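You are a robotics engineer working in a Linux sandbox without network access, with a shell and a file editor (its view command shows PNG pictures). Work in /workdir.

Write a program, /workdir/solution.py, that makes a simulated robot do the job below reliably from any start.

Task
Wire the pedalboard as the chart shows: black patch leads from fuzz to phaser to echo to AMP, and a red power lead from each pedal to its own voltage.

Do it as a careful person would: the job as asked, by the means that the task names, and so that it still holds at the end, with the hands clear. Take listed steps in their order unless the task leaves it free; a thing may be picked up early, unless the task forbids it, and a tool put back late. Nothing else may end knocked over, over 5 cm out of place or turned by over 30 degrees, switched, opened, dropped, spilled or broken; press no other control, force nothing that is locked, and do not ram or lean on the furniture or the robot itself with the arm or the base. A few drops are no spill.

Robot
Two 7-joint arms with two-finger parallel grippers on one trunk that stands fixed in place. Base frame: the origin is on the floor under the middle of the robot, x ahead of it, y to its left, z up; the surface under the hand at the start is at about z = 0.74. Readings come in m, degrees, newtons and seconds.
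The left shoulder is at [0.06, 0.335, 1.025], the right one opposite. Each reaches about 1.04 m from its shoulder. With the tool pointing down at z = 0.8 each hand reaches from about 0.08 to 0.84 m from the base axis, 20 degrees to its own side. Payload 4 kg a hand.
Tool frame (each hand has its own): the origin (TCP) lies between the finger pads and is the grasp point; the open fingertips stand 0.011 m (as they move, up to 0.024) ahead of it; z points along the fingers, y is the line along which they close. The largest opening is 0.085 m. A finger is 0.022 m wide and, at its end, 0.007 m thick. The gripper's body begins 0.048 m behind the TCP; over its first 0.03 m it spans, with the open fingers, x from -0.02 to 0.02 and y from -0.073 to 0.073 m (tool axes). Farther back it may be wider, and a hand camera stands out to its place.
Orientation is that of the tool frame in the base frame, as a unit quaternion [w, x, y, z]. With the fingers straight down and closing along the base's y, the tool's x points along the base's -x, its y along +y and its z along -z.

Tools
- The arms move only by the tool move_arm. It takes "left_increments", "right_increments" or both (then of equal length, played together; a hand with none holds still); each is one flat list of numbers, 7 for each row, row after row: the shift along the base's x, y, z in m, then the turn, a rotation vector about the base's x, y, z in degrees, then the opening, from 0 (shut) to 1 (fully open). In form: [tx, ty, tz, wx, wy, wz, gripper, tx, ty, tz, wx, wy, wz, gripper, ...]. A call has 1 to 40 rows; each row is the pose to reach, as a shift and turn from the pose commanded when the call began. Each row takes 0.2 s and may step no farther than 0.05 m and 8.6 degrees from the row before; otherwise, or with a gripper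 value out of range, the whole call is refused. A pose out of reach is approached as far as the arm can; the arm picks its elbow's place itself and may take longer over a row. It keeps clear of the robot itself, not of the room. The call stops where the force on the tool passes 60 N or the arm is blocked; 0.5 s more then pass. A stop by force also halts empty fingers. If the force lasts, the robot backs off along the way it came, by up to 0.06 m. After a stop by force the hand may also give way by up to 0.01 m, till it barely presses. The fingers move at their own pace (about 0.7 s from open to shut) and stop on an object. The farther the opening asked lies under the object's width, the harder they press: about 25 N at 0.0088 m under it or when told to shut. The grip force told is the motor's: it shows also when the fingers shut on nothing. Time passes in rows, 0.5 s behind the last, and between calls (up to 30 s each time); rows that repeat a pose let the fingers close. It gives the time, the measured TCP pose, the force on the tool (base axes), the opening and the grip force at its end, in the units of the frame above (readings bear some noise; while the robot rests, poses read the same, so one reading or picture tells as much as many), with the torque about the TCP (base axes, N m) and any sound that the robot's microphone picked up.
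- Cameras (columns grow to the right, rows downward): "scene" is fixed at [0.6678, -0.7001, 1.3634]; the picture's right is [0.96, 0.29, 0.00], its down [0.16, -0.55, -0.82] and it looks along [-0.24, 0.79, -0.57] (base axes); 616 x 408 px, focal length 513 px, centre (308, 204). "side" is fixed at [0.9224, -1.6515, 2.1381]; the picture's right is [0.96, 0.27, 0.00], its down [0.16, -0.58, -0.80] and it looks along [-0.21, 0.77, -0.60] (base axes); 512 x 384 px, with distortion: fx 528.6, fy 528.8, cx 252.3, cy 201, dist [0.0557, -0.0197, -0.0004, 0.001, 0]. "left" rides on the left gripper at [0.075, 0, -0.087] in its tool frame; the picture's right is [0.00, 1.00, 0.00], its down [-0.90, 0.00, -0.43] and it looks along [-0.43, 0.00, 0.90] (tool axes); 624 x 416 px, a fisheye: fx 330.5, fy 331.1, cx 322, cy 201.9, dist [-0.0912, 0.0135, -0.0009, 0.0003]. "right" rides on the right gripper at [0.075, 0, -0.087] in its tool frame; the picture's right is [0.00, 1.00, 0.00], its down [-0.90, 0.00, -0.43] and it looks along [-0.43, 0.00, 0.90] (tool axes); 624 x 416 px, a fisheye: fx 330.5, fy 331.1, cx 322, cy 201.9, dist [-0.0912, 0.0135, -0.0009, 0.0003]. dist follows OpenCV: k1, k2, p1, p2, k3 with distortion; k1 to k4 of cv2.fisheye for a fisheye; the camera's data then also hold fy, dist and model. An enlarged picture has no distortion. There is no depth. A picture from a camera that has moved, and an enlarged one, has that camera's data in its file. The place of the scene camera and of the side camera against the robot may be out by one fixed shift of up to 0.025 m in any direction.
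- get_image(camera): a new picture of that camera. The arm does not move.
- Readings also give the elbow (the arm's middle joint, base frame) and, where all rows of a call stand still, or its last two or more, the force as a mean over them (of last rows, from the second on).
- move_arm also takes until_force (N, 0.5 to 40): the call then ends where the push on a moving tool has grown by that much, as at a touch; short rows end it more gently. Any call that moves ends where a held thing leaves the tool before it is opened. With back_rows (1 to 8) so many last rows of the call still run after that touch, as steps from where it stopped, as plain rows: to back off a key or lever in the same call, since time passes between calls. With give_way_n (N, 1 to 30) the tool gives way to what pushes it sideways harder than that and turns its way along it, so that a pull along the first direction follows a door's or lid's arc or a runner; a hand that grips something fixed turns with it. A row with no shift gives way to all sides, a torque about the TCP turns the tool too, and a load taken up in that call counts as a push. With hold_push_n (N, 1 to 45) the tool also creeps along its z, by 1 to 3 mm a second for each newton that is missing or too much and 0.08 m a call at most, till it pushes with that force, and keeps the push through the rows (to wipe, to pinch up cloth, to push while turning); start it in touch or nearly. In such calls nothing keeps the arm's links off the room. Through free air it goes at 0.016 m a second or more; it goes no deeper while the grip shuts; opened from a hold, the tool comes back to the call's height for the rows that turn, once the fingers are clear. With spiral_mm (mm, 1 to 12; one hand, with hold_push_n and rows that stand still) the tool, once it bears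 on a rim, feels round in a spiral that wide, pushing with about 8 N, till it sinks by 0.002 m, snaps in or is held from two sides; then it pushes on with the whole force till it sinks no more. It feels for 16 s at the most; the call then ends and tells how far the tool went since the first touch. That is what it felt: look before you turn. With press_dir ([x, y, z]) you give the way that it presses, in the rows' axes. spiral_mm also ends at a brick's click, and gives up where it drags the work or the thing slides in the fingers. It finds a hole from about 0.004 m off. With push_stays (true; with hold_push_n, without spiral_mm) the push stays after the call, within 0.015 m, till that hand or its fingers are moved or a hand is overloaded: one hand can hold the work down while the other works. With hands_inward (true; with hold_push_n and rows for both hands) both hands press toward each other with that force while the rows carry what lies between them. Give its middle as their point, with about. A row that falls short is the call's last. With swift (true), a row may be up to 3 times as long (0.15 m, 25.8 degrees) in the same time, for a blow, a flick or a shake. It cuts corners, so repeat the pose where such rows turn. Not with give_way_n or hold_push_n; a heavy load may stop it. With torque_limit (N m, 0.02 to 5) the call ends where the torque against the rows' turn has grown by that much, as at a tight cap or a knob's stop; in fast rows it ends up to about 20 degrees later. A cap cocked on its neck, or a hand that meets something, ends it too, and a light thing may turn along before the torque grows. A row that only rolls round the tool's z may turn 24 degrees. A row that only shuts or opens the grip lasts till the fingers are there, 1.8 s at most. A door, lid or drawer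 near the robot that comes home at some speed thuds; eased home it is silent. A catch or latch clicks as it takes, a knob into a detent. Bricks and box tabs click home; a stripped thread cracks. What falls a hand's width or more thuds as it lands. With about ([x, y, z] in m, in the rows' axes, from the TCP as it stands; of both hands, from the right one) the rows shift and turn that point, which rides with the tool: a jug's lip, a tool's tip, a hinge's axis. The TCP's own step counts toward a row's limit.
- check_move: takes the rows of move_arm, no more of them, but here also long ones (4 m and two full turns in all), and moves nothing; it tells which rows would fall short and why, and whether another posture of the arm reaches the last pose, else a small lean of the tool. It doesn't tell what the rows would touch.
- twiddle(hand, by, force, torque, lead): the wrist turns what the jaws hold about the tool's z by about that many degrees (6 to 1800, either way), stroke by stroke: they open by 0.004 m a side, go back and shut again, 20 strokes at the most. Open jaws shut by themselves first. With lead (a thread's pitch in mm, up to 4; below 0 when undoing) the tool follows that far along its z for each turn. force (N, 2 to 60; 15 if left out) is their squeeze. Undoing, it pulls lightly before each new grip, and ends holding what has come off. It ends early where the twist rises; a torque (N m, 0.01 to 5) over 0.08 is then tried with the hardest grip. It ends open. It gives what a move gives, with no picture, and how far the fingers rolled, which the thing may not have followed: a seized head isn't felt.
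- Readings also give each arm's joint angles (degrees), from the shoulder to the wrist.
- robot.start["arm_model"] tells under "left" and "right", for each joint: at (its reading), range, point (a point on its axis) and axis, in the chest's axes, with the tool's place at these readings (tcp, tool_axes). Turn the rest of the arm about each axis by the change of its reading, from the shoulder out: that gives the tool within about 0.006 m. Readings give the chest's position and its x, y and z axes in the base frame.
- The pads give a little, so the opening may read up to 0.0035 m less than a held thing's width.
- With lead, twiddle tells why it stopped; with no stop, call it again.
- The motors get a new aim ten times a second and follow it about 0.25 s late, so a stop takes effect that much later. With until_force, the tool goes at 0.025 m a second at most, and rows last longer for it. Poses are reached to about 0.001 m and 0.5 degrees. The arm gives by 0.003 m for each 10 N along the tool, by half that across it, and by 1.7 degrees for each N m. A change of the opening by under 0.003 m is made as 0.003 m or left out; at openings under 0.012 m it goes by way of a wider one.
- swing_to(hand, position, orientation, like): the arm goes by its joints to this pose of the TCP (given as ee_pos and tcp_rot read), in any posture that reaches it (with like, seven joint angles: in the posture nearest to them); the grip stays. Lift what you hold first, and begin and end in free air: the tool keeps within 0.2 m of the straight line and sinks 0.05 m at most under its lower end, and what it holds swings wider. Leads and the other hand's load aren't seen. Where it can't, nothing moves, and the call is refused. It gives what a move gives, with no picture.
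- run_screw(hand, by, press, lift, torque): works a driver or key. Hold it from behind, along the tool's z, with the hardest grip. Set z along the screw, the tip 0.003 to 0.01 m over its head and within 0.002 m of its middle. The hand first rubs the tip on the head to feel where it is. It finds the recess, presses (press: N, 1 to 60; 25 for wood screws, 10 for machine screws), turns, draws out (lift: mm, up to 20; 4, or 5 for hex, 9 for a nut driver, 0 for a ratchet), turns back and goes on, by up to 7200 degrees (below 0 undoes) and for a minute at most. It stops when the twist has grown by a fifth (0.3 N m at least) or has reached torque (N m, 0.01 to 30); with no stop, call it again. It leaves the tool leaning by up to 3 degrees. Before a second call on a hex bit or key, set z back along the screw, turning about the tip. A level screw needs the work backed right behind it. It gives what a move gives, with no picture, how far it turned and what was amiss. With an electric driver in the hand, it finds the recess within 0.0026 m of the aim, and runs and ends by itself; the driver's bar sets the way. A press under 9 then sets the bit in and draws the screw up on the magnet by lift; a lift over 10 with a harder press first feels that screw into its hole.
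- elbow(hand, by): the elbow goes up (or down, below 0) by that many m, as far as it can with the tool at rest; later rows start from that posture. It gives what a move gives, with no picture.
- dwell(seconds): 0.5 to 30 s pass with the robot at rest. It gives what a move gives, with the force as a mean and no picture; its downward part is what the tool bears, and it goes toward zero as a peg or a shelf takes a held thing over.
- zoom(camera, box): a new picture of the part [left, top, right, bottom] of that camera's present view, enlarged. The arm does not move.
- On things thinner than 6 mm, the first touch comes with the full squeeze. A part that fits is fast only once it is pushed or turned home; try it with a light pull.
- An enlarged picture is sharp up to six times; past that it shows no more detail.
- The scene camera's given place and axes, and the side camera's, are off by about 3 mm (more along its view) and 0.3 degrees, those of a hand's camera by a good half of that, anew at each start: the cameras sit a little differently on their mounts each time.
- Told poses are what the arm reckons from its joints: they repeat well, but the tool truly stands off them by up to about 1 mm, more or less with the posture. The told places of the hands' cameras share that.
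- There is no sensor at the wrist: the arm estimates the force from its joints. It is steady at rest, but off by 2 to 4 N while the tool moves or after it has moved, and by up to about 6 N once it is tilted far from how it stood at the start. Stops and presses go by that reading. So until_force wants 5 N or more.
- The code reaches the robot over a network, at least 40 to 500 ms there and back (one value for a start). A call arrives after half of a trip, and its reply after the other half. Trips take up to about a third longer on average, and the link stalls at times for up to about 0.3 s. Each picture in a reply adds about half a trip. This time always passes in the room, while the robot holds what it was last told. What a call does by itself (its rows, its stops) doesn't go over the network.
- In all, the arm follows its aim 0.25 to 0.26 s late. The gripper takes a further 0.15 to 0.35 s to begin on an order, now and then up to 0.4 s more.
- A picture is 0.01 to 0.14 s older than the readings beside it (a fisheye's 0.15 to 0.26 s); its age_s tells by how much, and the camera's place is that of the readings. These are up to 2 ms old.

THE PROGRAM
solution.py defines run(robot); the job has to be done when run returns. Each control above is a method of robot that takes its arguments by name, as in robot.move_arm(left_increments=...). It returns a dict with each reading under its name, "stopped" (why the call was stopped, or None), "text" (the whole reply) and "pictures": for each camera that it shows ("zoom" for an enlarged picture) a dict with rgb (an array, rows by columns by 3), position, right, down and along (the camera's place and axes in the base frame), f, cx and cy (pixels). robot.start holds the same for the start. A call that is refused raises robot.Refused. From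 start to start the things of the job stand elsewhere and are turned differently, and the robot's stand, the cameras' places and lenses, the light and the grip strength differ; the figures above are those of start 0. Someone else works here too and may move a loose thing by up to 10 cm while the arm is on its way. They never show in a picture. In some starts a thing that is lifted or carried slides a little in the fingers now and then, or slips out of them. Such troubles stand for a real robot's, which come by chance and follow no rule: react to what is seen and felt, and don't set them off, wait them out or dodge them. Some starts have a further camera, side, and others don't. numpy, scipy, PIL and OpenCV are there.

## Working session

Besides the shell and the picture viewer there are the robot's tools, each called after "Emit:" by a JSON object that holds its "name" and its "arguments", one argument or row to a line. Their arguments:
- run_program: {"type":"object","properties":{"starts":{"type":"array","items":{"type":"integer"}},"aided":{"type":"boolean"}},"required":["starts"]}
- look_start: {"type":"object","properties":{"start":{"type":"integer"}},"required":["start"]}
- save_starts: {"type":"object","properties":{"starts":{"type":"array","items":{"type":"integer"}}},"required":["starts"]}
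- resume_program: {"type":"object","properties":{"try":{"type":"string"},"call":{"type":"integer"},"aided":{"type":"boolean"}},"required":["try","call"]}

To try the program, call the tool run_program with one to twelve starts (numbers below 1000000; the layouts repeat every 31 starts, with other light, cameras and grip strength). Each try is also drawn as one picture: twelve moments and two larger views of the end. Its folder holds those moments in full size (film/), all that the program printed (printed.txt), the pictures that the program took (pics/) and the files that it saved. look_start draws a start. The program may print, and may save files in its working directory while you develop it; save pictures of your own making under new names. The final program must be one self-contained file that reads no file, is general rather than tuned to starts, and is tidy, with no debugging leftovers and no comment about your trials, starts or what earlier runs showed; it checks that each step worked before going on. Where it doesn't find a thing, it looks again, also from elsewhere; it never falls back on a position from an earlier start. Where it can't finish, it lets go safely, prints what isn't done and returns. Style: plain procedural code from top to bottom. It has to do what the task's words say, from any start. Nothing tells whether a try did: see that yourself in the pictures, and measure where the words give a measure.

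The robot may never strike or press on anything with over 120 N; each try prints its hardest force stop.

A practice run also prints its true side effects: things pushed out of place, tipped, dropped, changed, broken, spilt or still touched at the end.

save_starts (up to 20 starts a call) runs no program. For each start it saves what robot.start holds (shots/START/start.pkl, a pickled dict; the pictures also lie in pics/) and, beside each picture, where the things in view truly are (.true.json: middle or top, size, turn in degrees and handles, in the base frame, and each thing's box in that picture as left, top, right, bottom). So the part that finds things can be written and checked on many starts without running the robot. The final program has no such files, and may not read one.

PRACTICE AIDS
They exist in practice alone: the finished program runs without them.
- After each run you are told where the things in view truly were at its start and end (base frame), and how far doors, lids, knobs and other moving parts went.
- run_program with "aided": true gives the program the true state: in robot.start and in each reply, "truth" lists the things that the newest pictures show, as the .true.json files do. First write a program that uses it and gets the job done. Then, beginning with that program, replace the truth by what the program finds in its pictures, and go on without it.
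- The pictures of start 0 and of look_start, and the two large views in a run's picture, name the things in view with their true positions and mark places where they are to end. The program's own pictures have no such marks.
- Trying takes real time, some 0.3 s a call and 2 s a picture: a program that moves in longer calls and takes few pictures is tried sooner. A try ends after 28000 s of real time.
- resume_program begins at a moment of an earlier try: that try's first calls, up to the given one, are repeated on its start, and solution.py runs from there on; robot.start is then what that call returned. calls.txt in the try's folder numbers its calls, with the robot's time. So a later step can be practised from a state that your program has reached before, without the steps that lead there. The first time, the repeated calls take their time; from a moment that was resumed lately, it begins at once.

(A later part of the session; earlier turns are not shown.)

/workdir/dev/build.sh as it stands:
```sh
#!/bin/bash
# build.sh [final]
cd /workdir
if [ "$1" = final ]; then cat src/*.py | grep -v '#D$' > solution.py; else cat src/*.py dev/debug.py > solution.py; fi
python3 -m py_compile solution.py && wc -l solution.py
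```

```bash
cd /workdir; cat src/d_plan.py src/e_act.py
```

```text
# ---------------------------------------------------------------- choosing a grip

def plug_line(plug, start, end):
    return plug['centre'] + np.arange(start, end, 0.001)[:, None] * heading(plug['yaw'])


def map_room(plan, leads):
    """Add to the plan how far each place is from the nearest cable or plug."""
    taken = np.uint8(np.maximum(plan['patch'], plan['power']) > 0.45)

    def paint(points, width, value):
        cv2.polylines(taken, [np.int32(np.round(plan_pixels(plan, points)[::-1].T))], False, value, width)

    def beneath(points):
        return points * [1, 1, 0] + (TABLE + 0.005) * UP

    hanging = [lead['path'][k:k + 2] for lead in leads if lead['path'] is not None
               for k in np.flatnonzero(lead['path'][:-1, 2] > TABLE + 0.009)]
    for piece in hanging:
        paint(piece, 9, 0)
    for piece in hanging:
        paint(beneath(piece), 4, 1)
    for plug in (end for lead in leads for end in lead['ends'] if end and end['kind'] == 'patch' and 'socket' not in end):
        paint(beneath(plug_line(plug, -0.010, 0.011)), 11, 1)
        paint(beneath(plug_line(plug, 0.015, 0.043)), 5, 1)
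    plan['room'] = np.float32(ndimage.distance_transform_edt(taken == 0) / 1000)


def room_at(plan, points):
    return read(plan, 'room', points * [1, 1, 0] + (TABLE + 0.005) * UP)


def finger_room(plan, position, axes, gap):
    """How far the nearest cable or plug is from the middle of either fingertip."""
    x, y = np.meshgrid(np.linspace(-0.009, 0.009, 5), [-gap / 2 - 0.0035, gap / 2 + 0.0035])
    return room_at(plan, position + np.c_[x.ravel(), y.ravel(), np.full(10, FINGERTIP)] @ axes.T).min()


def hand_shape(gap):
    """Points on the outside of the gripper and its camera, in the tool frame."""
    z = np.linspace(FINGERTIP, -0.1, 22)
    levels = [-0.1, -0.068, -0.027, -0.013, FINGERTIP]
    x = np.interp(z, levels, [0.042, 0.022, 0.016, 0.012, 0.011])
    y = np.interp(z, levels, [0.045, 0.067, gap / 2 + 0.032, gap / 2 + 0.014, gap / 2 + 0.007])
    camera = [(a, b, c) for a, c in ((0.098, -0.072), (0.075, -0.082), (0.055, -0.09)) for b in (-0.025, 0, 0.025)]
    return np.vstack([np.c_[a * x, b * y, z] for a in (-1, 1) for b in (-1, 0, 1)] + [camera])


def board_room(job, position, axes, gap):
    """How far the hand, coming down from above, stays from the board, its knobs and the seated plugs."""
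    solids = [(-0.03, 0.498, -0.12, 0.011, BOX_Z[0]), (-0.016, 0.484, -0.1, 0.0, BOX_Z[1]),
              (-0.005, 0.473, -0.1, -0.02, BOX_Z[1] + 0.017), (-0.1, 0.6, -0.4, -0.11, 1.06)]
    solids += [(SOCKETS[s] - 0.007, SOCKETS[s] + 0.007, 0.0, 0.042, JACK_Z + 0.007) for s in filled(job)]
    points = position + hand_shape(gap) @ axes.T
    u, v = on_board(job['board'], points)
    u0, u1, v0, v1, top = np.array(solids).T[..., None]
    return np.max([u0 - u, u - u1, v0 - v, v - v1, points[:, 2] - top], axis=0).min()


def filled(job):
    return [socket for kind in PLUGS for sockets in job['seated'][kind] for socket in sockets]


def grip_pose(point, angles, gap, ahead, floor):
    """Where the TCP stands to take a thing lying along the yaw, with the fingertips that far above the table."""
    axes = attitude(*angles)
    lowest = min((axes @ (x, y, FINGERTIP))[2] for x in (-0.011, 0.011) for y in (-gap / 2 - 0.007, gap / 2 + 0.007))
    upward = -attitude(angles[0], 0.0, angles[2])[:, 2]
    position = point + ahead * heading(angles[0])
    return position + upward * (TABLE + floor - lowest - position[2]) / upward[2]


def holding(held, centre, angles):
    """The stop at which a point held in the tool frame comes to a place."""
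    return centre - attitude(*angles) @ held, tuple(angles)


def worst_reach(hand, stops):
    """The smallest reach margin along a way, also counting the room left in the wrist's last joint."""
    margin = np.inf
    for (start, first), (end, last) in zip(stops, stops[1:]):
        first, last = (np.array([wound_yaw(hand, p, a[0]), *a[1:]]) for p, a in ((start, first), (end, last)))
        for t in np.linspace(0, 1, 2 + int(np.linalg.norm(end - start) / 0.05)):
            position, angles = start + t * (end - start), first + t * (last - first)
            twist = abs(angles[0] - middle_yaw(hand, position))
            margin = min(margin, reach_margin(hand, position, attitude(*angles)), 0.002 * (172.0 - twist))
            if margin < 0:
                return margin
    return margin


def socket_stop(board, grip, depth, rise=0.0):
    """The stop at which the held plug's tip is that deep in its socket."""
    centre = place(board, SOCKETS[grip['socket']], PLUGS[grip['kind']]['tip'] - depth, JACK_Z + rise)
    return holding(grip['held'], centre, (board[2], grip['angles'][1], grip['lean']))


def take_grip(grip, point, yaw):
    """The grip, set on a point of a lead that runs along the yaw."""
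    angles = (yaw, *grip['angles'][1:])
    position = grip_pose(point, angles, grip['gap'], grip['ahead'], grip['floor'])
    return dict(grip, angles=angles, position=position, held=(point - position) @ attitude(*angles))


def grip_stops(grip):
    return [(grip['position'] + HOVER * UP, grip['angles']), (grip['position'], grip['angles'])]


def carry_stops(board, grip):
    return [(grip['position'] + (JACK_Z + CARRY - TABLE - 0.006) * UP, grip['angles']),
            socket_stop(board, grip, -STAND_OFF, CARRY), socket_stop(board, grip, -STAND_OFF)]


def plugging_grips(job, plan, plug, socket):
    """The ways to take a plug so that it can go straight into the socket, each with a cost."""
    shape, grips = PLUGS[plug['kind']], []
    gap = 2 * shape['radius'] + 0.011
    for pitch in (15, 8, 22, 0, 29, -6):
        for roll in (0, -5, 5):
            for back in (0.0, 0.005):
                front = FINGERTIP * np.sin(np.radians(pitch)) + 0.011 * np.cos(np.radians(pitch))
                grip = take_grip({'kind': plug['kind'], 'plug': plug, 'socket': socket, 'gap': gap, 'angles': (0, pitch, roll),
                                  'ahead': BARREL - 0.004 - front - back, 'floor': 0.0007}, plug['centre'], plug['yaw'])
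                axes = attitude(*grip['angles'])
                room = finger_room(plan, grip['position'], axes, gap)
                if room < 0.004 or board_room(job, grip['position'], axes, gap) < 0.003:
                    continue
                cost = 0.06 * abs(pitch - 15) + 0.3 * abs(roll) + 150 * back + 3 * ramp(room, 0.007, 0.004)
                for hand in SHOULDER:
                    for lean in (0, -12, 12):
                        option = dict(grip, hand=hand, lean=lean)
                        home = socket_stop(job['board'], option, shape['tip'] - BARREL + 0.008)
                        margin = worst_reach(hand, grip_stops(option) + carry_stops(job['board'], option) + [home])
                        if margin > 0.004:
                            extra = 0.1 * abs(lean) + 2.5 * ramp(margin, 0.035, 0.004) + (1.5 if hand == 'left' else 0)
                            grips.append(dict(option, cost=cost + extra))
                        if margin > 0.03:
                            break
    return grips


def turning(path):
    return wrap(np.diff(bearing(np.diff(path, axis=0)))).sum()


def mate_risk(job, lead, end, socket):
    """How likely plugging one end of a loose lead into the socket leaves the other end badly placed."""
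    plug, mate = lead['ends'][end], lead['ends'][1 - end]
    if mate is None:
        return 6.0
    bend = turning(lead['path'] if end else lead['path'][::-1]) + wrap(job['board'][2] - plug['yaw'])
    span = np.linalg.norm(mate['centre'] - 0.055 * heading(mate['yaw']) - place(job['board'], SOCKETS[socket], 0.07, TABLE))
    near_edge = ramp(within(job['table'], mate['centre']), 0.06, 0.0)
    near_board = ramp(on_board(job['board'], mate['centre'])[1], 0.075, 0.05)
    return 2.0 * ramp(abs(bend), 120, 270) + 25 * max(0.0, span - 0.17) + 1.0 * near_edge + 2.0 * near_board


def lead_points(lead, end):
    """Places to take hold of a lead near one end: point, yaw toward that end, way on to the barrel, thickness."""
    plug, points = lead['ends'][end], []
    kind = next(e for e in lead['ends'] if e)['kind']
    if plug:
        spots = [(-0.004, 2 * PLUGS[kind]['radius']), (-0.012, 2 * PLUGS[kind]['radius'])] + [(0.03, 0.0063)] * (kind == 'patch')
        points = [(plug['centre'] + s * heading(plug['yaw']), plug['yaw'], -s, width) for s, width in spots]
    path = lead['path'] if end == 0 else lead['path'][::-1]
    for k in range(3, len(path) - 3, 2):
        rest = TAIL + 0.005 * k
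        if path[k, 2] < TABLE + 0.006 and abs(turning(path[k - 3:k + 4])) < 50 and rest < 0.24:
            points.append((path[k] * [1, 1, 0] + (TABLE + 0.002) * UP, bearing(path[k - 2] - path[k + 2]), rest, PLUGS[kind]['cable']))
    return points


def shifting_grips(job, plan, lead, end):
    """The ways to take hold of a lead so as to lay one of its plugs somewhere better, each with a cost."""
    grips = []
    for point, yaw, rest, width in lead_points(lead, end):
        if within(job['table'], point) < 0.006:
            continue
        thick, gap = width > 0.01, width + 0.010
        for turn in (0, 180):
            for pitch, roll in ((0, 0), (15, 0), (-15, 0), (30, 0)) + ((0, 9), (0, -9), (0, 15), (0, -15)) * thick:
                ahead = -FINGERTIP * np.sin(np.radians(pitch))
                grip = take_grip({'gap': gap, 'angles': (0, pitch, roll), 'ahead': ahead, 'width': width, 'rest': rest, 'yaw': yaw,
                                  'point': point, 'floor': 0.0005 if thick and not roll else -0.0007}, point, yaw + turn)
                axes = attitude(*grip['angles'])
                room = finger_room(plan, grip['position'], axes, gap)
                if room < 0.003 or board_room(job, grip['position'], axes, gap) < 0.003:
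                    continue
                cost = 25 * abs(rest) + 0.03 * abs(pitch) + 0.08 * abs(roll) + 0.002 * turn + 3 * ramp(room, 0.007, 0.003)
                for hand in SHOULDER:
                    margin = worst_reach(hand, grip_stops(grip))
                    if margin > 0.004:
                        grips.append(dict(grip, hand=hand, cost=cost + 1.5 * ramp(margin, 0.03, 0.004) + (0.7 if hand == 'left' else 0)))
    return sorted(grips, key=lambda grip: grip['cost'])


def lay_stops(job, plan, grip, anchor):
    """The stops that lay the gripped plug on a free part of the table, within reach of its cable's anchor."""
    board = job['board']
    u, v, turn = (g.ravel() for g in np.meshgrid(np.arange(0.04, 0.56, 0.015), np.arange(0.09, 0.25, 0.015), np.arange(-120, 121, 20)))
    centres, yaws = place(board, u, v, grip['point'][2]), grip['yaw'] + turn
    points = centres - grip['rest'] * heading(yaws)
    along, across = (g.reshape(-1, 1, 1) for g in np.meshgrid((-0.03, -0.015, 0.0, 0.015, 0.035), (-0.012, 0.0, 0.012)))
    bed = centres + along * heading(yaws) + across * heading(yaws + 90.0)
    shift = points - grip['point']
    distance = np.linalg.norm(shift, axis=1)
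    cost = 8 * ramp(room_at(plan, bed).min(0), 0.02, 0.0) + 8 * ramp(within(job['table'], bed).min(0), 0.05, 0.0)
    cost += 8 * ramp(np.minimum(on_board(board, bed)[1].min(0), on_board(board, points)[1]), 0.09, 0.05)
    cost += 8 * ramp(within(job['table'], points), 0.03, 0.0) + 3 * ramp(room_at(plan, points), 0.012, 0.0)
    cost += 15 * distance + 0.015 * abs(turn) + 6 * ramp(distance, 0.05, 0.02)
    cost += (10 + 300 * max(grip['rest'] - 0.03, 0)) * np.maximum(shift @ heading(grip['yaw']), 0)
    cost += 5 * ramp(np.linalg.norm((centres - SHOULDER['right'])[:, :2], axis=1), 0.30, 0.22)
    cost += 3 * ramp(abs(wrap(yaws - board[2])), 110, 170)
    if anchor is not None:
        cost += 300 * np.maximum(np.linalg.norm(points - 0.03 * heading(yaws) - anchor, axis=1) - (CABLE - 0.05 - grip['rest']), 0)
    lift = (0.05 + (0.5 * grip['rest'] if grip['hanging'] else 0.0)) * UP
    for i in np.argsort(cost)[:400]:
        angles = (grip['angles'][0] + turn[i], *grip['angles'][1:])
        goal = holding(grip['held'], points[i] + 0.002 * UP, angles)[0]
        stops = [(grip['position'] + lift, grip['angles']), (goal + lift, angles), (goal, angles)]
        if board_room(job, goal, attitude(*angles), grip['gap']) > 0.004 and worst_reach(grip['hand'], stops) > 0.008:
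            log('lay', np.round([u[i], v[i], turn[i], cost[i]], 3))  #D
            return stops
    return None


# ---------------------------------------------------------------- handling a plug

def take_turn(robot, job, hand):
    """Have only this hand over the table."""
    if job['working'] == hand:
        return
    if job['working']:
        other = job['working']
        go(robot, other, [ready(job['board'], other), (PARKED[other], (job['board'][2], 0, 0))], 0.0, settle=0)
    go(robot, hand, [ready(job['board'], hand)], 0.0)
    job['working'] = hand


def ready(board, hand):
    return lookout(board, 0.28) if hand == 'right' else (place(board, 0.08, 0.17, 1.03), (board[2], 0, 0))


def rise(robot, hand, gap):
    position = tool_pose(hand)[0]
    go(robot, hand, [(position * [1, 1, 0] + max(position[2], TABLE + 0.12) * UP, tool_angles(hand))], gap, step=0.03, settle=0)


def holds(hand, width):
    return -0.0036 < now[hand + '_finger_gap'] - width < 0.0016 and now[hand + '_finger_gap'] > 0.0008


def close_look(robot, hand, plug):
    """The plug as seen from just above, or None if it is no longer there."""
    frame = (*plug['centre'][:2], plug['yaw'] + 90.0)
    picture = zoom_on(robot, hand, place(frame, [-0.06, -0.06, 0.06, 0.06], [-0.045, 0.045] * 2, TABLE))
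    plan = make_plan([picture], frame, (-0.065, 0.065), (-0.05, 0.05))
    seen = polish_plug(plan, plug['kind'], plug['centre'], plug['yaw'])
    log('close look', np.round((seen['centre'] - plug['centre']) @ attitude(plug['yaw']) * 1000, 1), round(wrap(seen['yaw'] - plug['yaw']), 1), round(seen['score'], 2), round(plug['score'], 2))  #D
    mark('close', plug=plug, seen=seen)  #D
    return seen if seen['score'] > 0.4 else None


def pinch(robot, grip, width):
    """Come down from the hover, shut the fingers and tell whether they hold something that wide."""
    hand, low = grip['hand'], (grip['position'], grip['angles'])
    if go(robot, hand, [(low[0] + 0.018 * UP, low[1])], grip['gap'], step=0.02):
        go(robot, hand, [low], grip['gap'], step=0.004, until_force=9.0)
        error = tool_pose(hand)[0] - low[0]
        log('down', np.round(error * 1000, 1), now[hand + '_force'], now['stopped'])  #D
        if error[2] < 0.0018:
            nudge(robot, hand, np.zeros(3), 0.0, rows=3)
            log('gap', now[hand + '_finger_gap'], now[hand + '_grasp_force'], now[hand + '_force'])  #D
            if holds(hand, width):
                return True
            nudge(robot, hand, np.zeros(3), grip['gap'], rows=3)
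    rise(robot, hand, grip['gap'])
    return False


def find_socket(robot, hand, board, kind, socket):
    """The board, shifted so that the socket is where the camera sees it between the fingers; None if unseen."""
    cell, half, search = 0.0002, (26 if kind == 'patch' else 23), 45
    z, u = np.mgrid[half + search:-half - search - 1:-1, -half - search:half + search + 1] * cell
    grid = place(board, SOCKETS[socket] + u, 0.0, JACK_Z + z)
    picture = zoom_on(robot, hand, place(board, SOCKETS[socket] + np.array([-0.02, 0.02] * 2), [-0.02, -0.02, 0.075, 0.075], JACK_Z))
    radius = np.hypot(*np.mgrid[-half:half + 1, -half:half + 1]) * cell
    pattern = radius > 0.0038 if kind == 'patch' else abs(radius - 0.00375) < 0.0003
    face = sample(picture, np.float32(picture['rgb']).mean(2), grid)
    match = cv2.matchTemplate(face, cv2.GaussianBlur(np.float32(pattern), (0, 0), 1.5), cv2.TM_CCOEFF_NORMED)
    row, column = np.unravel_index(match.argmax(), match.shape)
    eye = picture['position']
    sight = grid[row + half, column + half] - eye
    shift = eye + sight * (JACK_Z - eye[2]) / sight[2] - place(board, SOCKETS[socket], 0.0, JACK_Z)
    log('socket', socket, round(float(match.max()), 2), np.round(np.array(on_board((0, 0, board[2]), shift)) * 1000, 1))  #D
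    mark('socket', board=board, socket=socket, kind=kind)  #D
    return board + [shift[0], shift[1], 0.0] if match.max() > (0.75 if kind == 'patch' else 0.55) else None


def push_in(robot, board, grip):
    """Push the plug along its socket in small steps. Gives whether it snapped home, and how deep it is."""
    hand, inward = grip['hand'], heading(board[2])
    full = PLUGS[grip['kind']]['tip'] - BARREL
    mouth = socket_stop(board, grip, 0.0)[0]
    go(robot, hand, [socket_stop(board, grip, -0.004)], 0.0, step=0.01)
    idle = np.array(now[hand + '_force'])
    aim = depth = (tool_pose(hand)[0] - mouth) @ inward
    home = False
    while not home and depth < full + 0.006 and aim < full + 0.022:
        step = 0.007 if aim < -0.002 or 0.004 < depth < full - 0.014 else 0.0025
        reply = nudge(robot, hand, step * inward, 0.0, rows=int(step / 0.003) + 1)
        aim += step
        depth, push = (tool_pose(hand)[0] - mouth) @ inward, (idle - now[hand + '_force']) @ inward
        home = 'snap' in reply['text']
        log('   push aim %.1f depth %.1f F %.1f' % (aim * 1000, depth * 1000, push), np.round((now[hand + '_force'] - idle) @ attitude(board[2]), 1)[1:], now[hand + '_finger_gap'], brief(reply))  #D
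        if reply['stopped'] or push > (13.0 if depth < 0.002 and grip['kind'] == 'patch' else 27.0):
            break
    home = 'snap' in nudge(robot, hand, (depth - aim) * inward, 0.0)['text'] or home
    return home, depth


def connect(robot, job, grip):
    """Take the plug, carry it to its socket and push it home; else put it back. Tells whether it is home."""
    hand, kind, board = grip['hand'], grip['kind'], job['board']
    width = 2 * PLUGS[kind]['radius']
    if not go(robot, hand, grip_stops(grip)[:1], grip['gap']):
        return False
    plug = close_look(robot, hand, grip['plug'])
    if plug is None:
        return False
    grip = take_grip(grip, plug['centre'], plug['yaw'])
    if not pinch(robot, grip, width):
        return False
    position, axes = tool_pose(hand)
    grip['held'] = (plug['centre'] - position) @ axes * [1, 0, 1]
    way = carry_stops(board, grip)
    arrived = go(robot, hand, way[:2], 0.0, step=0.02, turn=6.0, settle=0)
    arrived = arrived and holds(hand, width) and go(robot, hand, way[2:], 0.0, step=0.015)
    log('carried', arrived, now[hand + '_finger_gap'], now[hand + '_force'], now[hand + '_joint angles'])  #D
    for attempt in range(2 if arrived else 0):
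        seen = find_socket(robot, hand, board, kind, grip['socket'])
        if seen is None or not holds(hand, width):
            break
        board = seen
        home, depth = push_in(robot, board, grip)
        if home:
            nudge(robot, hand, np.zeros(3), width + 0.009, rows=3)
            rise(robot, hand, width + 0.009)
            return True
        go(robot, hand, [socket_stop(board, grip, -STAND_OFF)], 0.0, step=0.005, until_force=12.0)
    if now[hand + '_finger_gap'] > 0.002:
        go(robot, hand, way[1::-1] + [(grip['position'] + 0.015 * UP, grip['angles'])], 0.0, step=0.02, turn=6.0, settle=0)
        set_down(robot, hand, (grip['position'] + 0.001 * UP, grip['angles']), grip['gap'])
    rise(robot, hand, grip['gap'])
    return False


def set_down(robot, hand, stop, gap):
    go(robot, hand, [stop], 0.0, step=0.004, settle=0, until_force=8.0)
    nudge(robot, hand, np.zeros(3), gap, rows=3)


def shift_lead(robot, grip, stops):
    """Take hold of a lead and lay it down at the last of the stops."""
    hand = grip['hand']
    if not go(robot, hand, grip_stops(grip)[:1], grip['gap']) or not pinch(robot, grip, grip['width']):
        return False
    go(robot, hand, stops[:-1] + [(stops[-1][0] + 0.015 * UP, stops[-1][1])], 0.0, step=0.015, turn=5.0, settle=0)
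    set_down(robot, hand, stops[-1], grip['gap'])
    rise(robot, hand, grip['gap'])
    return True


# ---------------------------------------------------------------- the job

def survey(robot, job):
    """Look down on the table; update the board's pose and give the plan, or None if the board isn't found."""
    for attempt in range(4):
        take_turn(robot, job, 'right')
        board = job['board']
        go(robot, 'right', [lookout(board, 0.28 + 0.02 * attempt)], 0.0)
        pictures = [zoom_on(robot, 'right', place(board, [a, a, b, b], [-0.07, 0.31] * 2, TABLE)) for a, b in ((-0.09, 0.3), (0.22, 0.61))]
        fitted, match = fit_board(pictures, board)
        log('survey', np.round(fitted, 4), round(match, 2), now['clock'])  #D
        if match > 0.22:
            job['board'] = fitted
            if np.hypot(*(fitted - board)[:2]) < 0.03:
                mark('survey', board=fitted, seated=job['seated'], earlier=job['earlier'], table=job['table'])  #D
                return make_plan(pictures, fitted, (-0.1, 0.64), (-0.03, 0.34))
        else:
            spotted, score = spot_board([note(robot.get_image(camera=c))['pictures'][c] for c in ('scene', 'right')])
            job['board'] = spotted if score > 2.0 else board
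    return None


def next_step(robot, job, kind, index):
    """Look, then bring a connection one step on: plug in one end, or lay a plug where it can be taken."""
    plan = survey(robot, job)
    if plan is None:
        return
    job['table'] = job['table'] or table_outline(plan)
    found = {k: find_leads(plan, job['table'], job['board'], k, job['seated'][k], job['earlier'][k]) for k in PLUGS}
    for k, (leads, _) in found.items():
        job['earlier'][k] = [np.array([e['centre'] for e in lead['ends']]) for lead in leads
                             if all(e and 'socket' not in e for e in lead['ends'])]
    map_room(plan, found['patch'][0] + found['power'][0])
    leads, lead_margin = found[kind]
    log('leads', [(round(l['cost'], 1), [e and (e.get('socket') or (*np.int32(np.array(on_board(job['board'], e['centre'])) * 1000).tolist(), int(wrap(e['yaw'] - job['board'][2])), round(float(e['score']), 2))) for e in l['ends']]) for l in leads], round(lead_margin, 1))  #D
    done = job['seated'][kind][index]
    sockets = [socket for socket in WIRING[kind][index] if socket not in done]
    if done:
        ends = [(lead, 1) for lead in leads if lead['ends'][0] and lead['ends'][0].get('socket') == done[0]]
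    else:
        ends = [(lead, end) for lead in leads if lead['ends'][0] and 'socket' not in lead['ends'][0] for end in (0, 1)]
    grips = []
    for lead, end in ends:
        plug = lead['ends'][end]
        for socket in sockets if plug and within(job['table'], plug['centre']) > 0.0 else ():
            risk = 0.0 if done else mate_risk(job, lead, end, socket) + 6 * on_board(job['board'], plug['centre'])[1]
            risk += 2.5 * failures(job, plug['centre'])
            grips += [dict(g, cost=g['cost'] + risk) for g in plugging_grips(job, plan, plug, socket)]
    for grip in sorted(grips, key=lambda g: g['cost'])[:8]:
        if failures(job, grip['plug']['centre']) >= 2:
            break
        take_turn(robot, job, grip['hand'])
        home = socket_stop(job['board'], grip, PLUGS[kind]['tip'] - BARREL + 0.006)
        log('try', grip['hand'], grip['socket'], np.int32(np.array(on_board(job['board'], grip['plug']['centre'])) * 1000), grip['angles'][1:], grip['lean'], round(grip['cost'], 1))  #D
        if can_follow(robot, grip['hand'], grip_stops(grip) + carry_stops(job['board'], grip) + [home]):
            if connect(robot, job, grip):
                done.append(grip['socket'])
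                log('SEATED', grip['socket'], now['clock'])  #D
            else:
                job['failed'].append(grip['plug']['centre'])
                log('FAILED', grip['socket'], now['clock'])  #D
            return
    options = []
    for lead, end in ends:
        other = lead['ends'][1 - end]
        anchor = other['centre'] - 0.05 * heading(other['yaw']) if other and 'socket' in other else None
        options += [(dict(g, cost=g['cost'] + 2 * failures(job, g['point']), hanging=lead['ends'][end] is None), anchor)
                    for g in shifting_grips(job, plan, lead, end)]
    for grip, anchor in sorted(options, key=lambda option: option[0]['cost'])[:12]:
        stops = lay_stops(job, plan, grip, anchor)
        if stops:
            take_turn(robot, job, grip['hand'])
            log('SHIFT', grip['hand'], np.int32(np.array(on_board(job['board'], grip['point'])) * 1000), np.round(grip['angles']), grip['rest'], round(grip['cost'], 1))  #D
            if can_follow(robot, grip['hand'], grip_stops(grip) + stops):
                if not shift_lead(robot, grip, stops):
                    job['failed'].append(grip['point'])
                return


def failures(job, point):
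    return sum(np.linalg.norm(point - earlier) < 0.012 for earlier in job['failed'])


def run(robot):
    note(robot.start)
    for hand in SHOULDER:
        lenses[hand] = mount(hand, robot.start['pictures'][hand])
    board, score = spot_board([robot.start['pictures'][camera] for camera in ('scene', 'left', 'right')])
    job = {'board': board, 'table': None, 'working': None, 'failed': [],
           'seated': {kind: [[], [], []] for kind in WIRING}, 'earlier': {kind: [] for kind in WIRING}}
    for hand in ('left', 'right'):
        flip_wrist(robot, hand)
        true_camera(robot, hand)
        if hand == 'left':
            go(robot, hand, [(PARKED[hand], (board[2], 0, 0))], 0.0, settle=0)
    for kind, connections in WIRING.items():
        for index in range(len(connections)):
            for attempt in range(7):
                if len(job['seated'][kind][index]) < 2:
                    next_step(robot, job, kind, index)
    survey(robot, job)
    missing = [socket for socket in SOCKETS if socket not in filled(job)]
    print('Not connected: ' + ', '.join(missing) if missing else 'All six leads are connected.')
```

```bash
cd /workdir; cat dev/debug.py dev/ld.py dev/t9.py dev/mont.py
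```

```text
import pickle, copy, traceback, time
_marks = []; _n = [0]; _kept = []
np.set_printoptions(suppress=True, precision=4, linewidth=200, legacy='1.25')
def log(*a):
    with open('log.txt', 'a') as f: print('[%d]' % _n[0], *a, file=f)
def brief(r):
    return [l[:300] for l in r['text'].split('\n') if l and not any(l.startswith(k) for k in ('left_', 'right_', 'chest', 'clock', 'left j', 'right j'))]
def keep(p, hand):
    _kept.append(dict({k: v for k, v in p.items() if k != 'rgb'}, call=_n[0], hand=hand, tool=tool_pose(hand), gap=now[hand + '_finger_gap'], truth=now.get('truth'))); return p
def mark(tag, **k):
    _marks.append(dict(copy.deepcopy(k), tag=tag, call=_n[0], pics=_kept[-2:] if tag == 'survey' else _kept[-1:]))
    pickle.dump(dict(marks=_marks, kept=_kept, fix={h: lenses[h]['fix'] for h in lenses}), open('marks.pkl', 'wb'))
class _Count:
    def __init__(s, r): s.r = r; s.start = r.start; s.Refused = r.Refused
    def __getattr__(s, name):
        def f(**k):
            _n[0] += 1
            r = getattr(s.r, name)(**k)
            extra = [l for l in brief(r) if 'snap' not in l] if name in ('move_arm', 'swing_to') else None
            if extra: log('   !', extra)
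            return r
        return f
_run = run
def run(robot):
    try: _run(_Count(robot))
    except Exception:
        log(traceback.format_exc()); print(traceback.format_exc()[-600:])
    t = open('log.txt').read(); print('seated', t.count('SEATED'), 'failed', t.count('FAILED'), 'shifts', t.count('SHIFT'), 'cpu', int(time.process_time()))
import json,glob,sys,os,numpy as np,cv2,types
from PIL import Image
sys.path.insert(0,'/workdir/dev')
from mont import mont
def load(f):
    p=json.load(open(f[:-4]+'.json')); p['rgb']=np.array(Image.open(f).convert('RGB')); return p
def pics(run,pat='*zoom'): return [load(f) for f in sorted(glob.glob(f'/workdir/runs/{run}/pics/{pat}.png'))]
def lib():
    m=types.ModuleType('S'); m.log=lambda *a:None; m.mark=lambda *a,**k:None; exec(compile(''.join(open(f).read() for f in sorted(glob.glob('/workdir/src/*.py'))),'sol','exec'),m.__dict__); return m
def draw(S,P,plan,leads=(),table=None,extra=(),scale=1):
    h,w=plan['seen'].shape; v,u=np.mgrid[0:h,0:w]*0.001
    G=S.place(plan['frame'],u+plan['corner'][0],v+plan['corner'][1],S.TABLE+.005); im=np.zeros((h,w,3),np.uint8)
    for p in P:
        a=S.sample(p,p['rgb'],G); m=a.min(2)>0; im[m]=a[m]
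    im=cv2.resize(im,None,fx=scale,fy=scale)
    px=lambda X:np.int32(S.plan_pixels(plan,np.array(X))[::-1].T*scale+.5)
    if table: cv2.polylines(im,[px(table[0]+[0,0,S.TABLE])],True,(255,255,255))
    for k,l in enumerate(leads):
        c=[(0,255,0),(0,255,255),(255,255,0)][k%3]
        if l['path'] is not None: cv2.polylines(im,[px(l['path'])],False,c)
        for e in l['ends']:
            if e: a,b=px([e['centre'],e['centre']+.03*S.heading(e['yaw'])]); cv2.circle(im,a,3,c); cv2.line(im,a,b,c)
    for X in extra: cv2.circle(im,px([X])[0],5,(255,0,255),2)
    return im
from ld import *
import time
S=lib(); S.log=print
for st in (0,5,7,21):
    r=f'010_start{st}'; P=pics(r); b=np.array(json.load(open(f'../runs/{r}/truth0.38.json'))['board'])
    plan=S.make_plan(P[:2],b,(-0.1,0.64),(-0.03,0.34)); tab=S.table_outline(plan)
    job=dict(board=b,table=tab,seated={k:[[],[],[]] for k in S.WIRING})
    L={k:S.find_leads(plan,tab,b,k,[],[])[0] for k in S.PLUGS}; S.map_room(plan,L['patch']+L['power'])
    for k,so in (('patch','FUZZ OUT'),('power','ECHO 12V')):
      t=time.time();o=[]
      for l in L[k]:
        for e in (0,1):
            g=sorted(S.plugging_grips(job,plan,l['ends'][e],so),key=lambda g:g['cost'])
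            o.append((np.int32(np.array(S.on_board(b,l['ends'][e]['centre']))*1000).tolist(),round(float(S.mate_risk(job,l,e,so)),1),g and (g[0]['hand'],g[0]['angles'][1:],g[0]['lean'],round(float(g[0]['cost']),1))))
      print(st,k,o,round(time.time()-t,1))
    t=time.time();g=S.shifting_grips(job,plan,L['patch'][2],0); print(len(g),time.time()-t); S.lay_stops(job,plan,dict(g[0],hanging=False),None);print(time.time()-t)
import sys, numpy as np
from PIL import Image, ImageDraw
def mont(ims, cols, out='/tmp/a.png', labels=None, scale=1):
    ims=[np.array(Image.open(i).convert('RGB')) if isinstance(i,str) else i for i in ims]
    H=max(i.shape[0] for i in ims);W=max(i.shape[1] for i in ims)
    o=np.zeros((H*(-(-len(ims)//cols)),W*cols,3),np.uint8)
    for k,i in enumerate(ims):
        if i.ndim==2: i=np.dstack([i]*3)
        o[k//cols*H:k//cols*H+i.shape[0],k%cols*W:k%cols*W+i.shape[1]]=i
    im=Image.fromarray(o)
    if scale!=1: im=im.resize((int(im.width*scale),int(im.height*scale)),Image.LANCZOS)
    if labels:
        d=ImageDraw.Draw(im)
        for k,l in enumerate(labels): d.text((k%cols*W*scale+3,k//cols*H*scale+3),str(l),fill=(0,255,0))
    im.save(out)
if __name__=='__main__':
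    mont(sys.argv[3:],int(sys.argv[1]),labels=[f.split('/')[-1] for f in sys.argv[3:]],scale=float(sys.argv[2]))
```

```bash
cd /workdir/dev; sed -i "s/        for e in (0,1):/        for e in (0,1):\n            if l['ends'][e] is None: o.append(None); continue/" t9.py; time python3 t9.py
```

```text
0 patch [([213, 166], 0.0, ('right', (15, 0), 0, 0.0)), ([200, 198], 2.0, ('right', (15, 0), 0, 0.0)), ([183, 58], 2.0, []), ([192, 76], 1.4, []), ([93, 215], 6.0, ('right', (15, 0), 0, 0.0)), None] 0.2
0 power [([347, 232], 2.0, ('right', (15, 0), 0, 0.0)), ([347, 197], 0.3, ('right', (15, 0), 0, 0.0)), ([313, 168], 2.0, ('right', (15, 0), 0, 0.0)), ([314, 133], 0.0, ('right', (15, 0), 0, 0.0)), ([339, 58], 0.0, ('right', (15, 0), 0, 0.0)), ([335, 92], 3.3, ('right', (15, 0), 0, 0.0))] 0.4
224 0.07003402709960938
lay [  0.205   0.12  -20.      4.818]
0.08400106430053711
5 patch [([215, 182], 2.0, ('right', (15, 0), 0, 0.0)), ([214, 147], 0.0, ('right', (15, 0), 0, 0.0)), ([143, 39], 0.1, []), ([145, 74], 4.0, ('right', (15, 0), 0, 0.0)), ([101, 213], 2.0, ('right', (15, 0), 0, 0.0)), ([111, 179], 0.4, ('right', (15, 0), 0, 1.0))] 0.3
5 power [([322, 220], 2.0, ('right', (15, 0), 0, 0.1)), ([321, 185], 0.3, ('right', (15, 0), 0, 0.0)), ([318, 43], 0.0, ('right', (22, -5), 0, 1.9)), ([310, 78], 3.8, ('right', (15, 0), 0, 0.0)), ([408, 75], 6.0, []), None] 0.2
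313 0.0950927734375
lay [ 0.205  0.105 20.     3.535]
0.10881185531616211
7 patch [([127, 214], 0.6, ('right', (15, 0), 0, 0.0)), ([121, 248], 2.0, ('right', (15, 0), 0, 0.0)), ([189, 75], 4.0, ('right', (15, 0), 0, 0.2)), ([200, 43], 0.0, []), ([81, 164], 6.0, ('right', (15, 0), 0, 0.0)), None] 0.3
7 power [([371, 81], 4.0, ('right', (15, 0), 0, 1.8)), ([374, 46], 0.0, ('right', (15, -5), 0, 3.9)), ([193, 165], 2.3, ('right', (22, 0), 0, 0.4)), ([205, 132], 1.2, ('right', (22, 0), 0, 0.4)), ([329, 176], 2.0, []), ([329, 142], 0.0, ('right', (22, 0), 0, 0.4))] 0.3
148 0.056026458740234375
lay [0.085 0.09  0.    4.088]
0.06909513473510742
21 patch [([215, 235], 1.9, ('right', (15, 0), 0, 0.3)), ([218, 270], 2.6, ('right', (15, 0), 0, 0.0)), ([210, 191], 2.0, ('right', (15, 0), 0, 0.0)), ([211, 156], 0.0, ('right', (15, 0), 0, 0.0)), ([203, 92], 3.3, ('right', (15, 0), 0, 0.3)), ([206, 58], 0.0, ('right', (15, 5), 0, 1.5))] 0.5
21 power [([320, 238], 1.7, ('right', (22, 0), 0, 0.9)), ([318, 273], 2.3, ('right', (22, 0), 0, 0.5)), ([411, 101], 2.6, []), ([413, 66], 0.0, []), ([327, 78], 3.6, ('right', (22, 0), 0, 1.0)), ([335, 44], 0.0, ('right', (15, -5), 0, 2.5))] 0.3
203 0.07836031913757324
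lay [0.295 0.12  0.    2.369]
0.0908961296081543
real	0m25.033s
user	0m24.769s
sys	0m0.382s
```

```bash
cd /workdir; dev/build.sh
```

```text
1049 solution.py
```

Emit:
{"name": "run_program", "arguments": {
  "starts": [0,3,7,21],
  "aided": true
}}

```text
start 0: the program ran to its end; ended at 657 s after 423 calls; force stops 0; side effects: none; picture: runs/011_start0/film.png
truly, at the start (base frame, m): patch lead middle [0.26, 0.07, 0.743]; patch plug middle [0.342, -0.002, 0.746], turned -122.0 degrees; patch plug middle [0.36, 0.028, 0.746], turned 59.0 degrees; patch lead middle [0.4, 0.041, 0.743]; patch plug middle [0.425, -0.066, 0.746], turned -157.0 degrees; patch plug middle [0.458, -0.051, 0.746], turned -157.0 degrees; patch lead middle [0.432, 0.113, 0.747]; patch plug middle [0.504, 0.031, 0.746], turned -136.0 degrees; patch plug middle [0.515, 0.054, 0.748], turned -134.0 degrees; power lead middle [0.593, -0.231, 0.743]; power plug middle [0.508, -0.181, 0.745], turned 49.0 degrees; power plug middle [0.531, -0.155, 0.745], turned 49.0 degrees; power lead middle [0.607, -0.166, 0.743]; power plug middle [0.526, -0.11, 0.745], turned 45.0 degrees; power plug middle [0.551, -0.085, 0.745], turned 45.0 degrees; power lead middle [0.67, -0.131, 0.743]
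truly, at the end (base frame, m): patch lead middle [0.641, -0.126, 0.768]; patch plug middle [0.754, -0.092, 0.786], turned -25.0 degrees; patch plug middle [0.663, -0.01, 0.786], turned -41.0 degrees; patch lead middle [0.406, 0.083, 0.768]; patch plug middle [0.497, 0.142, 0.786], turned 137.0 degrees; patch plug middle [0.459, 0.177, 0.786], turned -36.0 degrees; patch lead middle [0.462, 0.038, 0.759]; patch plug middle [0.547, 0.096, 0.786], turned -44.0 degrees; patch plug middle [0.571, 0.036, 0.747], turned -83.0 degrees; power lead middle [0.455, 0.072, 0.775]; power plug middle [0.581, 0.052, 0.786], turned 153.0 degrees; power plug middle [0.427, 0.193, 0.786], turned -41.0 degrees; power lead middle [0.607, -0.089, 0.769]; power plug middle [0.606, 0.029, 0.786], turned 139.0 degrees; power plug middle [0.722, -0.077, 0.786], turned 173.0 degrees; power lead middle [0.524, 0.028, 0.784]
Not connected: ECHO IN
seated 11 failed 7 shifts 7 cpu 121

start 3: the program ran to its end; ended at 652 s after 377 calls; force stops 0; side effects: none; picture: runs/011_start3/film.png
truly, at the start (base frame, m): patch lead middle [0.261, -0.162, 0.743]; patch plug middle [0.222, -0.264, 0.746], turned 168.0 degrees; patch plug middle [0.257, -0.271, 0.746], turned 168.0 degrees; patch lead middle [0.321, -0.18, 0.743]; patch plug middle [0.302, -0.287, 0.746], turned 179.0 degrees; patch plug middle [0.337, -0.287, 0.746], turned 179.0 degrees; patch lead middle [0.443, -0.203, 0.743]; patch plug middle [0.411, -0.307, 0.746], turned 172.0 degrees; patch plug middle [0.446, -0.312, 0.746], turned 172.0 degrees; power lead middle [0.216, -0.509, 0.743]; power plug middle [0.211, -0.411, 0.745], turned -7.0 degrees; power plug middle [0.246, -0.415, 0.745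], turned -7.0 degrees; power lead middle [0.32, -0.526, 0.743]; power plug middle [0.285, -0.434, 0.745], turned 10.0 degrees; power plug middle [0.319, -0.427, 0.745], turned 10.0 degrees; power lead middle [0.462, -0.487, 0.743]
truly, at the end (base frame, m): patch lead middle [0.383, -0.492, 0.773]; patch plug middle [0.483, -0.554, 0.786], turned -92.0 degrees; patch plug middle [0.488, -0.431, 0.786], turned -86.0 degrees; patch lead middle [0.39, -0.175, 0.765]; patch plug middle [0.494, -0.206, 0.786], turned 87.0 degrees; patch plug middle [0.495, -0.154, 0.786], turned -43.0 degrees; patch lead middle [0.403, -0.374, 0.77]; patch plug middle [0.486, -0.485, 0.786], turned 87.0 degrees; patch plug middle [0.493, -0.274, 0.786], turned -85.0 degrees; power lead middle [0.389, -0.44, 0.774]; power plug middle [0.48, -0.363, 0.786], turned 89.0 degrees; power plug middle [0.474, -0.519, 0.786], turned -97.0 degrees; power lead middle [0.408, -0.22, 0.775]; power plug middle [0.488, -0.12, 0.786], turned 88.0 degrees; power plug middle [0.481, -0.328, 0.786], turned 90.0 degrees; power lead middle [0.407, -0.332, 0.764]
All six leads are connected.
seated 12 failed 2 shifts 4 cpu 89

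start 7: the program ran to its end; ended at 937 s after 605 calls; force stops 0; side effects: none; picture: runs/011_start7/film.png
truly, at the start (base frame, m): patch lead middle [0.326, 0.09, 0.743]; patch plug middle [0.38, -0.004, 0.746], turned -141.0 degrees; patch plug middle [0.407, 0.018, 0.746], turned -141.0 degrees; patch lead middle [0.351, 0.177, 0.743]; patch plug middle [0.409, 0.085, 0.746], turned -138.0 degrees; patch plug middle [0.435, 0.108, 0.746], turned 42.0 degrees; patch lead middle [0.508, 0.179, 0.743]; patch plug middle [0.547, 0.077, 0.746], turned -150.0 degrees; patch plug middle [0.577, 0.094, 0.746], turned -150.0 degrees; power lead middle [0.535, -0.063, 0.743]; power plug middle [0.483, 0.018, 0.745], turned 28.0 degrees; power plug middle [0.514, 0.035, 0.745], turned -151.0 degrees; power lead middle [0.657, -0.138, 0.743]; power plug middle [0.575, -0.083, 0.745], turned 46.0 degrees; power plug middle [0.599, -0.058, 0.745], turned 46.0 degrees; power lead middle [0.738, -0.109, 0.742]
truly, at the end (base frame, m): patch lead middle [0.432, 0.108, 0.794]; patch plug middle [0.53, 0.128, 0.786], turned 138.0 degrees; patch plug middle [0.491, 0.163, 0.786], turned -33.0 degrees; patch lead middle [0.627, -0.327, 0.723]; patch plug middle [0.577, -0.215, 0.747], turned 37.0 degrees; patch plug middle [0.65, -0.257, 0.747], turned -13.0 degrees; patch lead middle [0.51, 0.148, 0.743]; patch plug middle [0.529, 0.039, 0.747], turned -163.0 degrees; patch plug middle [0.555, 0.053, 0.747], turned -166.0 degrees; power lead middle [0.549, -0.013, 0.765]; power plug middle [0.549, 0.099, 0.786], turned 144.0 degrees; power plug middle [0.666, -0.005, 0.786], turned -41.0 degrees; power lead middle [0.634, -0.148, 0.744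]; power plug middle [0.573, -0.084, 0.747], turned 78.0 degrees; power plug middle [0.578, -0.066, 0.746], turned 31.0 degrees; power lead middle [0.653, -0.091, 0.774]
Not connected: FUZZ 9V, PHASER OUT, SUPPLY 9V, AMP, ECHO IN, ECHO OUT
seated 6 failed 10 shifts 6 cpu 129

start 21: the program ran to its end; ended at 918 s after 517 calls; force stops 0; side effects: none; picture: runs/011_start21/film.png
truly, at the start (base frame, m): patch lead middle [0.372, 0.03, 0.743]; patch plug middle [0.44, -0.055, 0.746], turned -132.0 degrees; patch plug middle [0.464, -0.029, 0.746], turned -132.0 degrees; patch lead middle [0.429, 0.096, 0.743]; patch plug middle [0.49, 0.006, 0.746], turned -137.0 degrees; patch plug middle [0.516, 0.03, 0.746], turned -137.0 degrees; patch lead middle [0.501, 0.174, 0.743]; patch plug middle [0.555, 0.08, 0.746], turned -141.0 degrees; patch plug middle [0.582, 0.102, 0.746], turned -141.0 degrees; power lead middle [0.58, -0.181, 0.743]; power plug middle [0.502, -0.12, 0.745], turned 42.0 degrees; power plug middle [0.528, -0.097, 0.745], turned 42.0 degrees; power lead middle [0.757, -0.132, 0.744]; power plug middle [0.688, -0.065, 0.745], turned 42.0 degrees; power plug middle [0.715, -0.041, 0.745], turned 41.0 degrees; power lead middle [0.701, -0.067, 0.742]
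truly, at the end (base frame, m): patch lead middle [0.613, -0.012, 0.767]; patch plug middle [0.749, -0.005, 0.786], turned 143.0 degrees; patch plug middle [0.577, 0.119, 0.786], turned 136.0 degrees; patch lead middle [0.433, 0.09, 0.77]; patch plug middle [0.513, 0.146, 0.785], turned 140.0 degrees; patch plug middle [0.48, 0.189, 0.786], turned -24.0 degrees; patch lead middle [0.711, -0.083, 0.773]; patch plug middle [0.704, 0.027, 0.786], turned 128.0 degrees; patch plug middle [0.804, -0.044, 0.786], turned -36.0 degrees; power lead middle [0.483, 0.077, 0.782]; power plug middle [0.447, 0.201, 0.786], turned 145.0 degrees; power plug middle [0.616, 0.079, 0.786], turned 152.0 degrees; power lead middle [0.65, -0.052, 0.774]; power plug middle [0.644, 0.059, 0.786], turned -35.0 degrees; power plug middle [0.771, -0.033, 0.786], turned -36.0 degrees; power lead middle [0.571, 0.026, 0.775]
Not connected: PHASER IN
seated 11 failed 4 shifts 13 cpu 131
```

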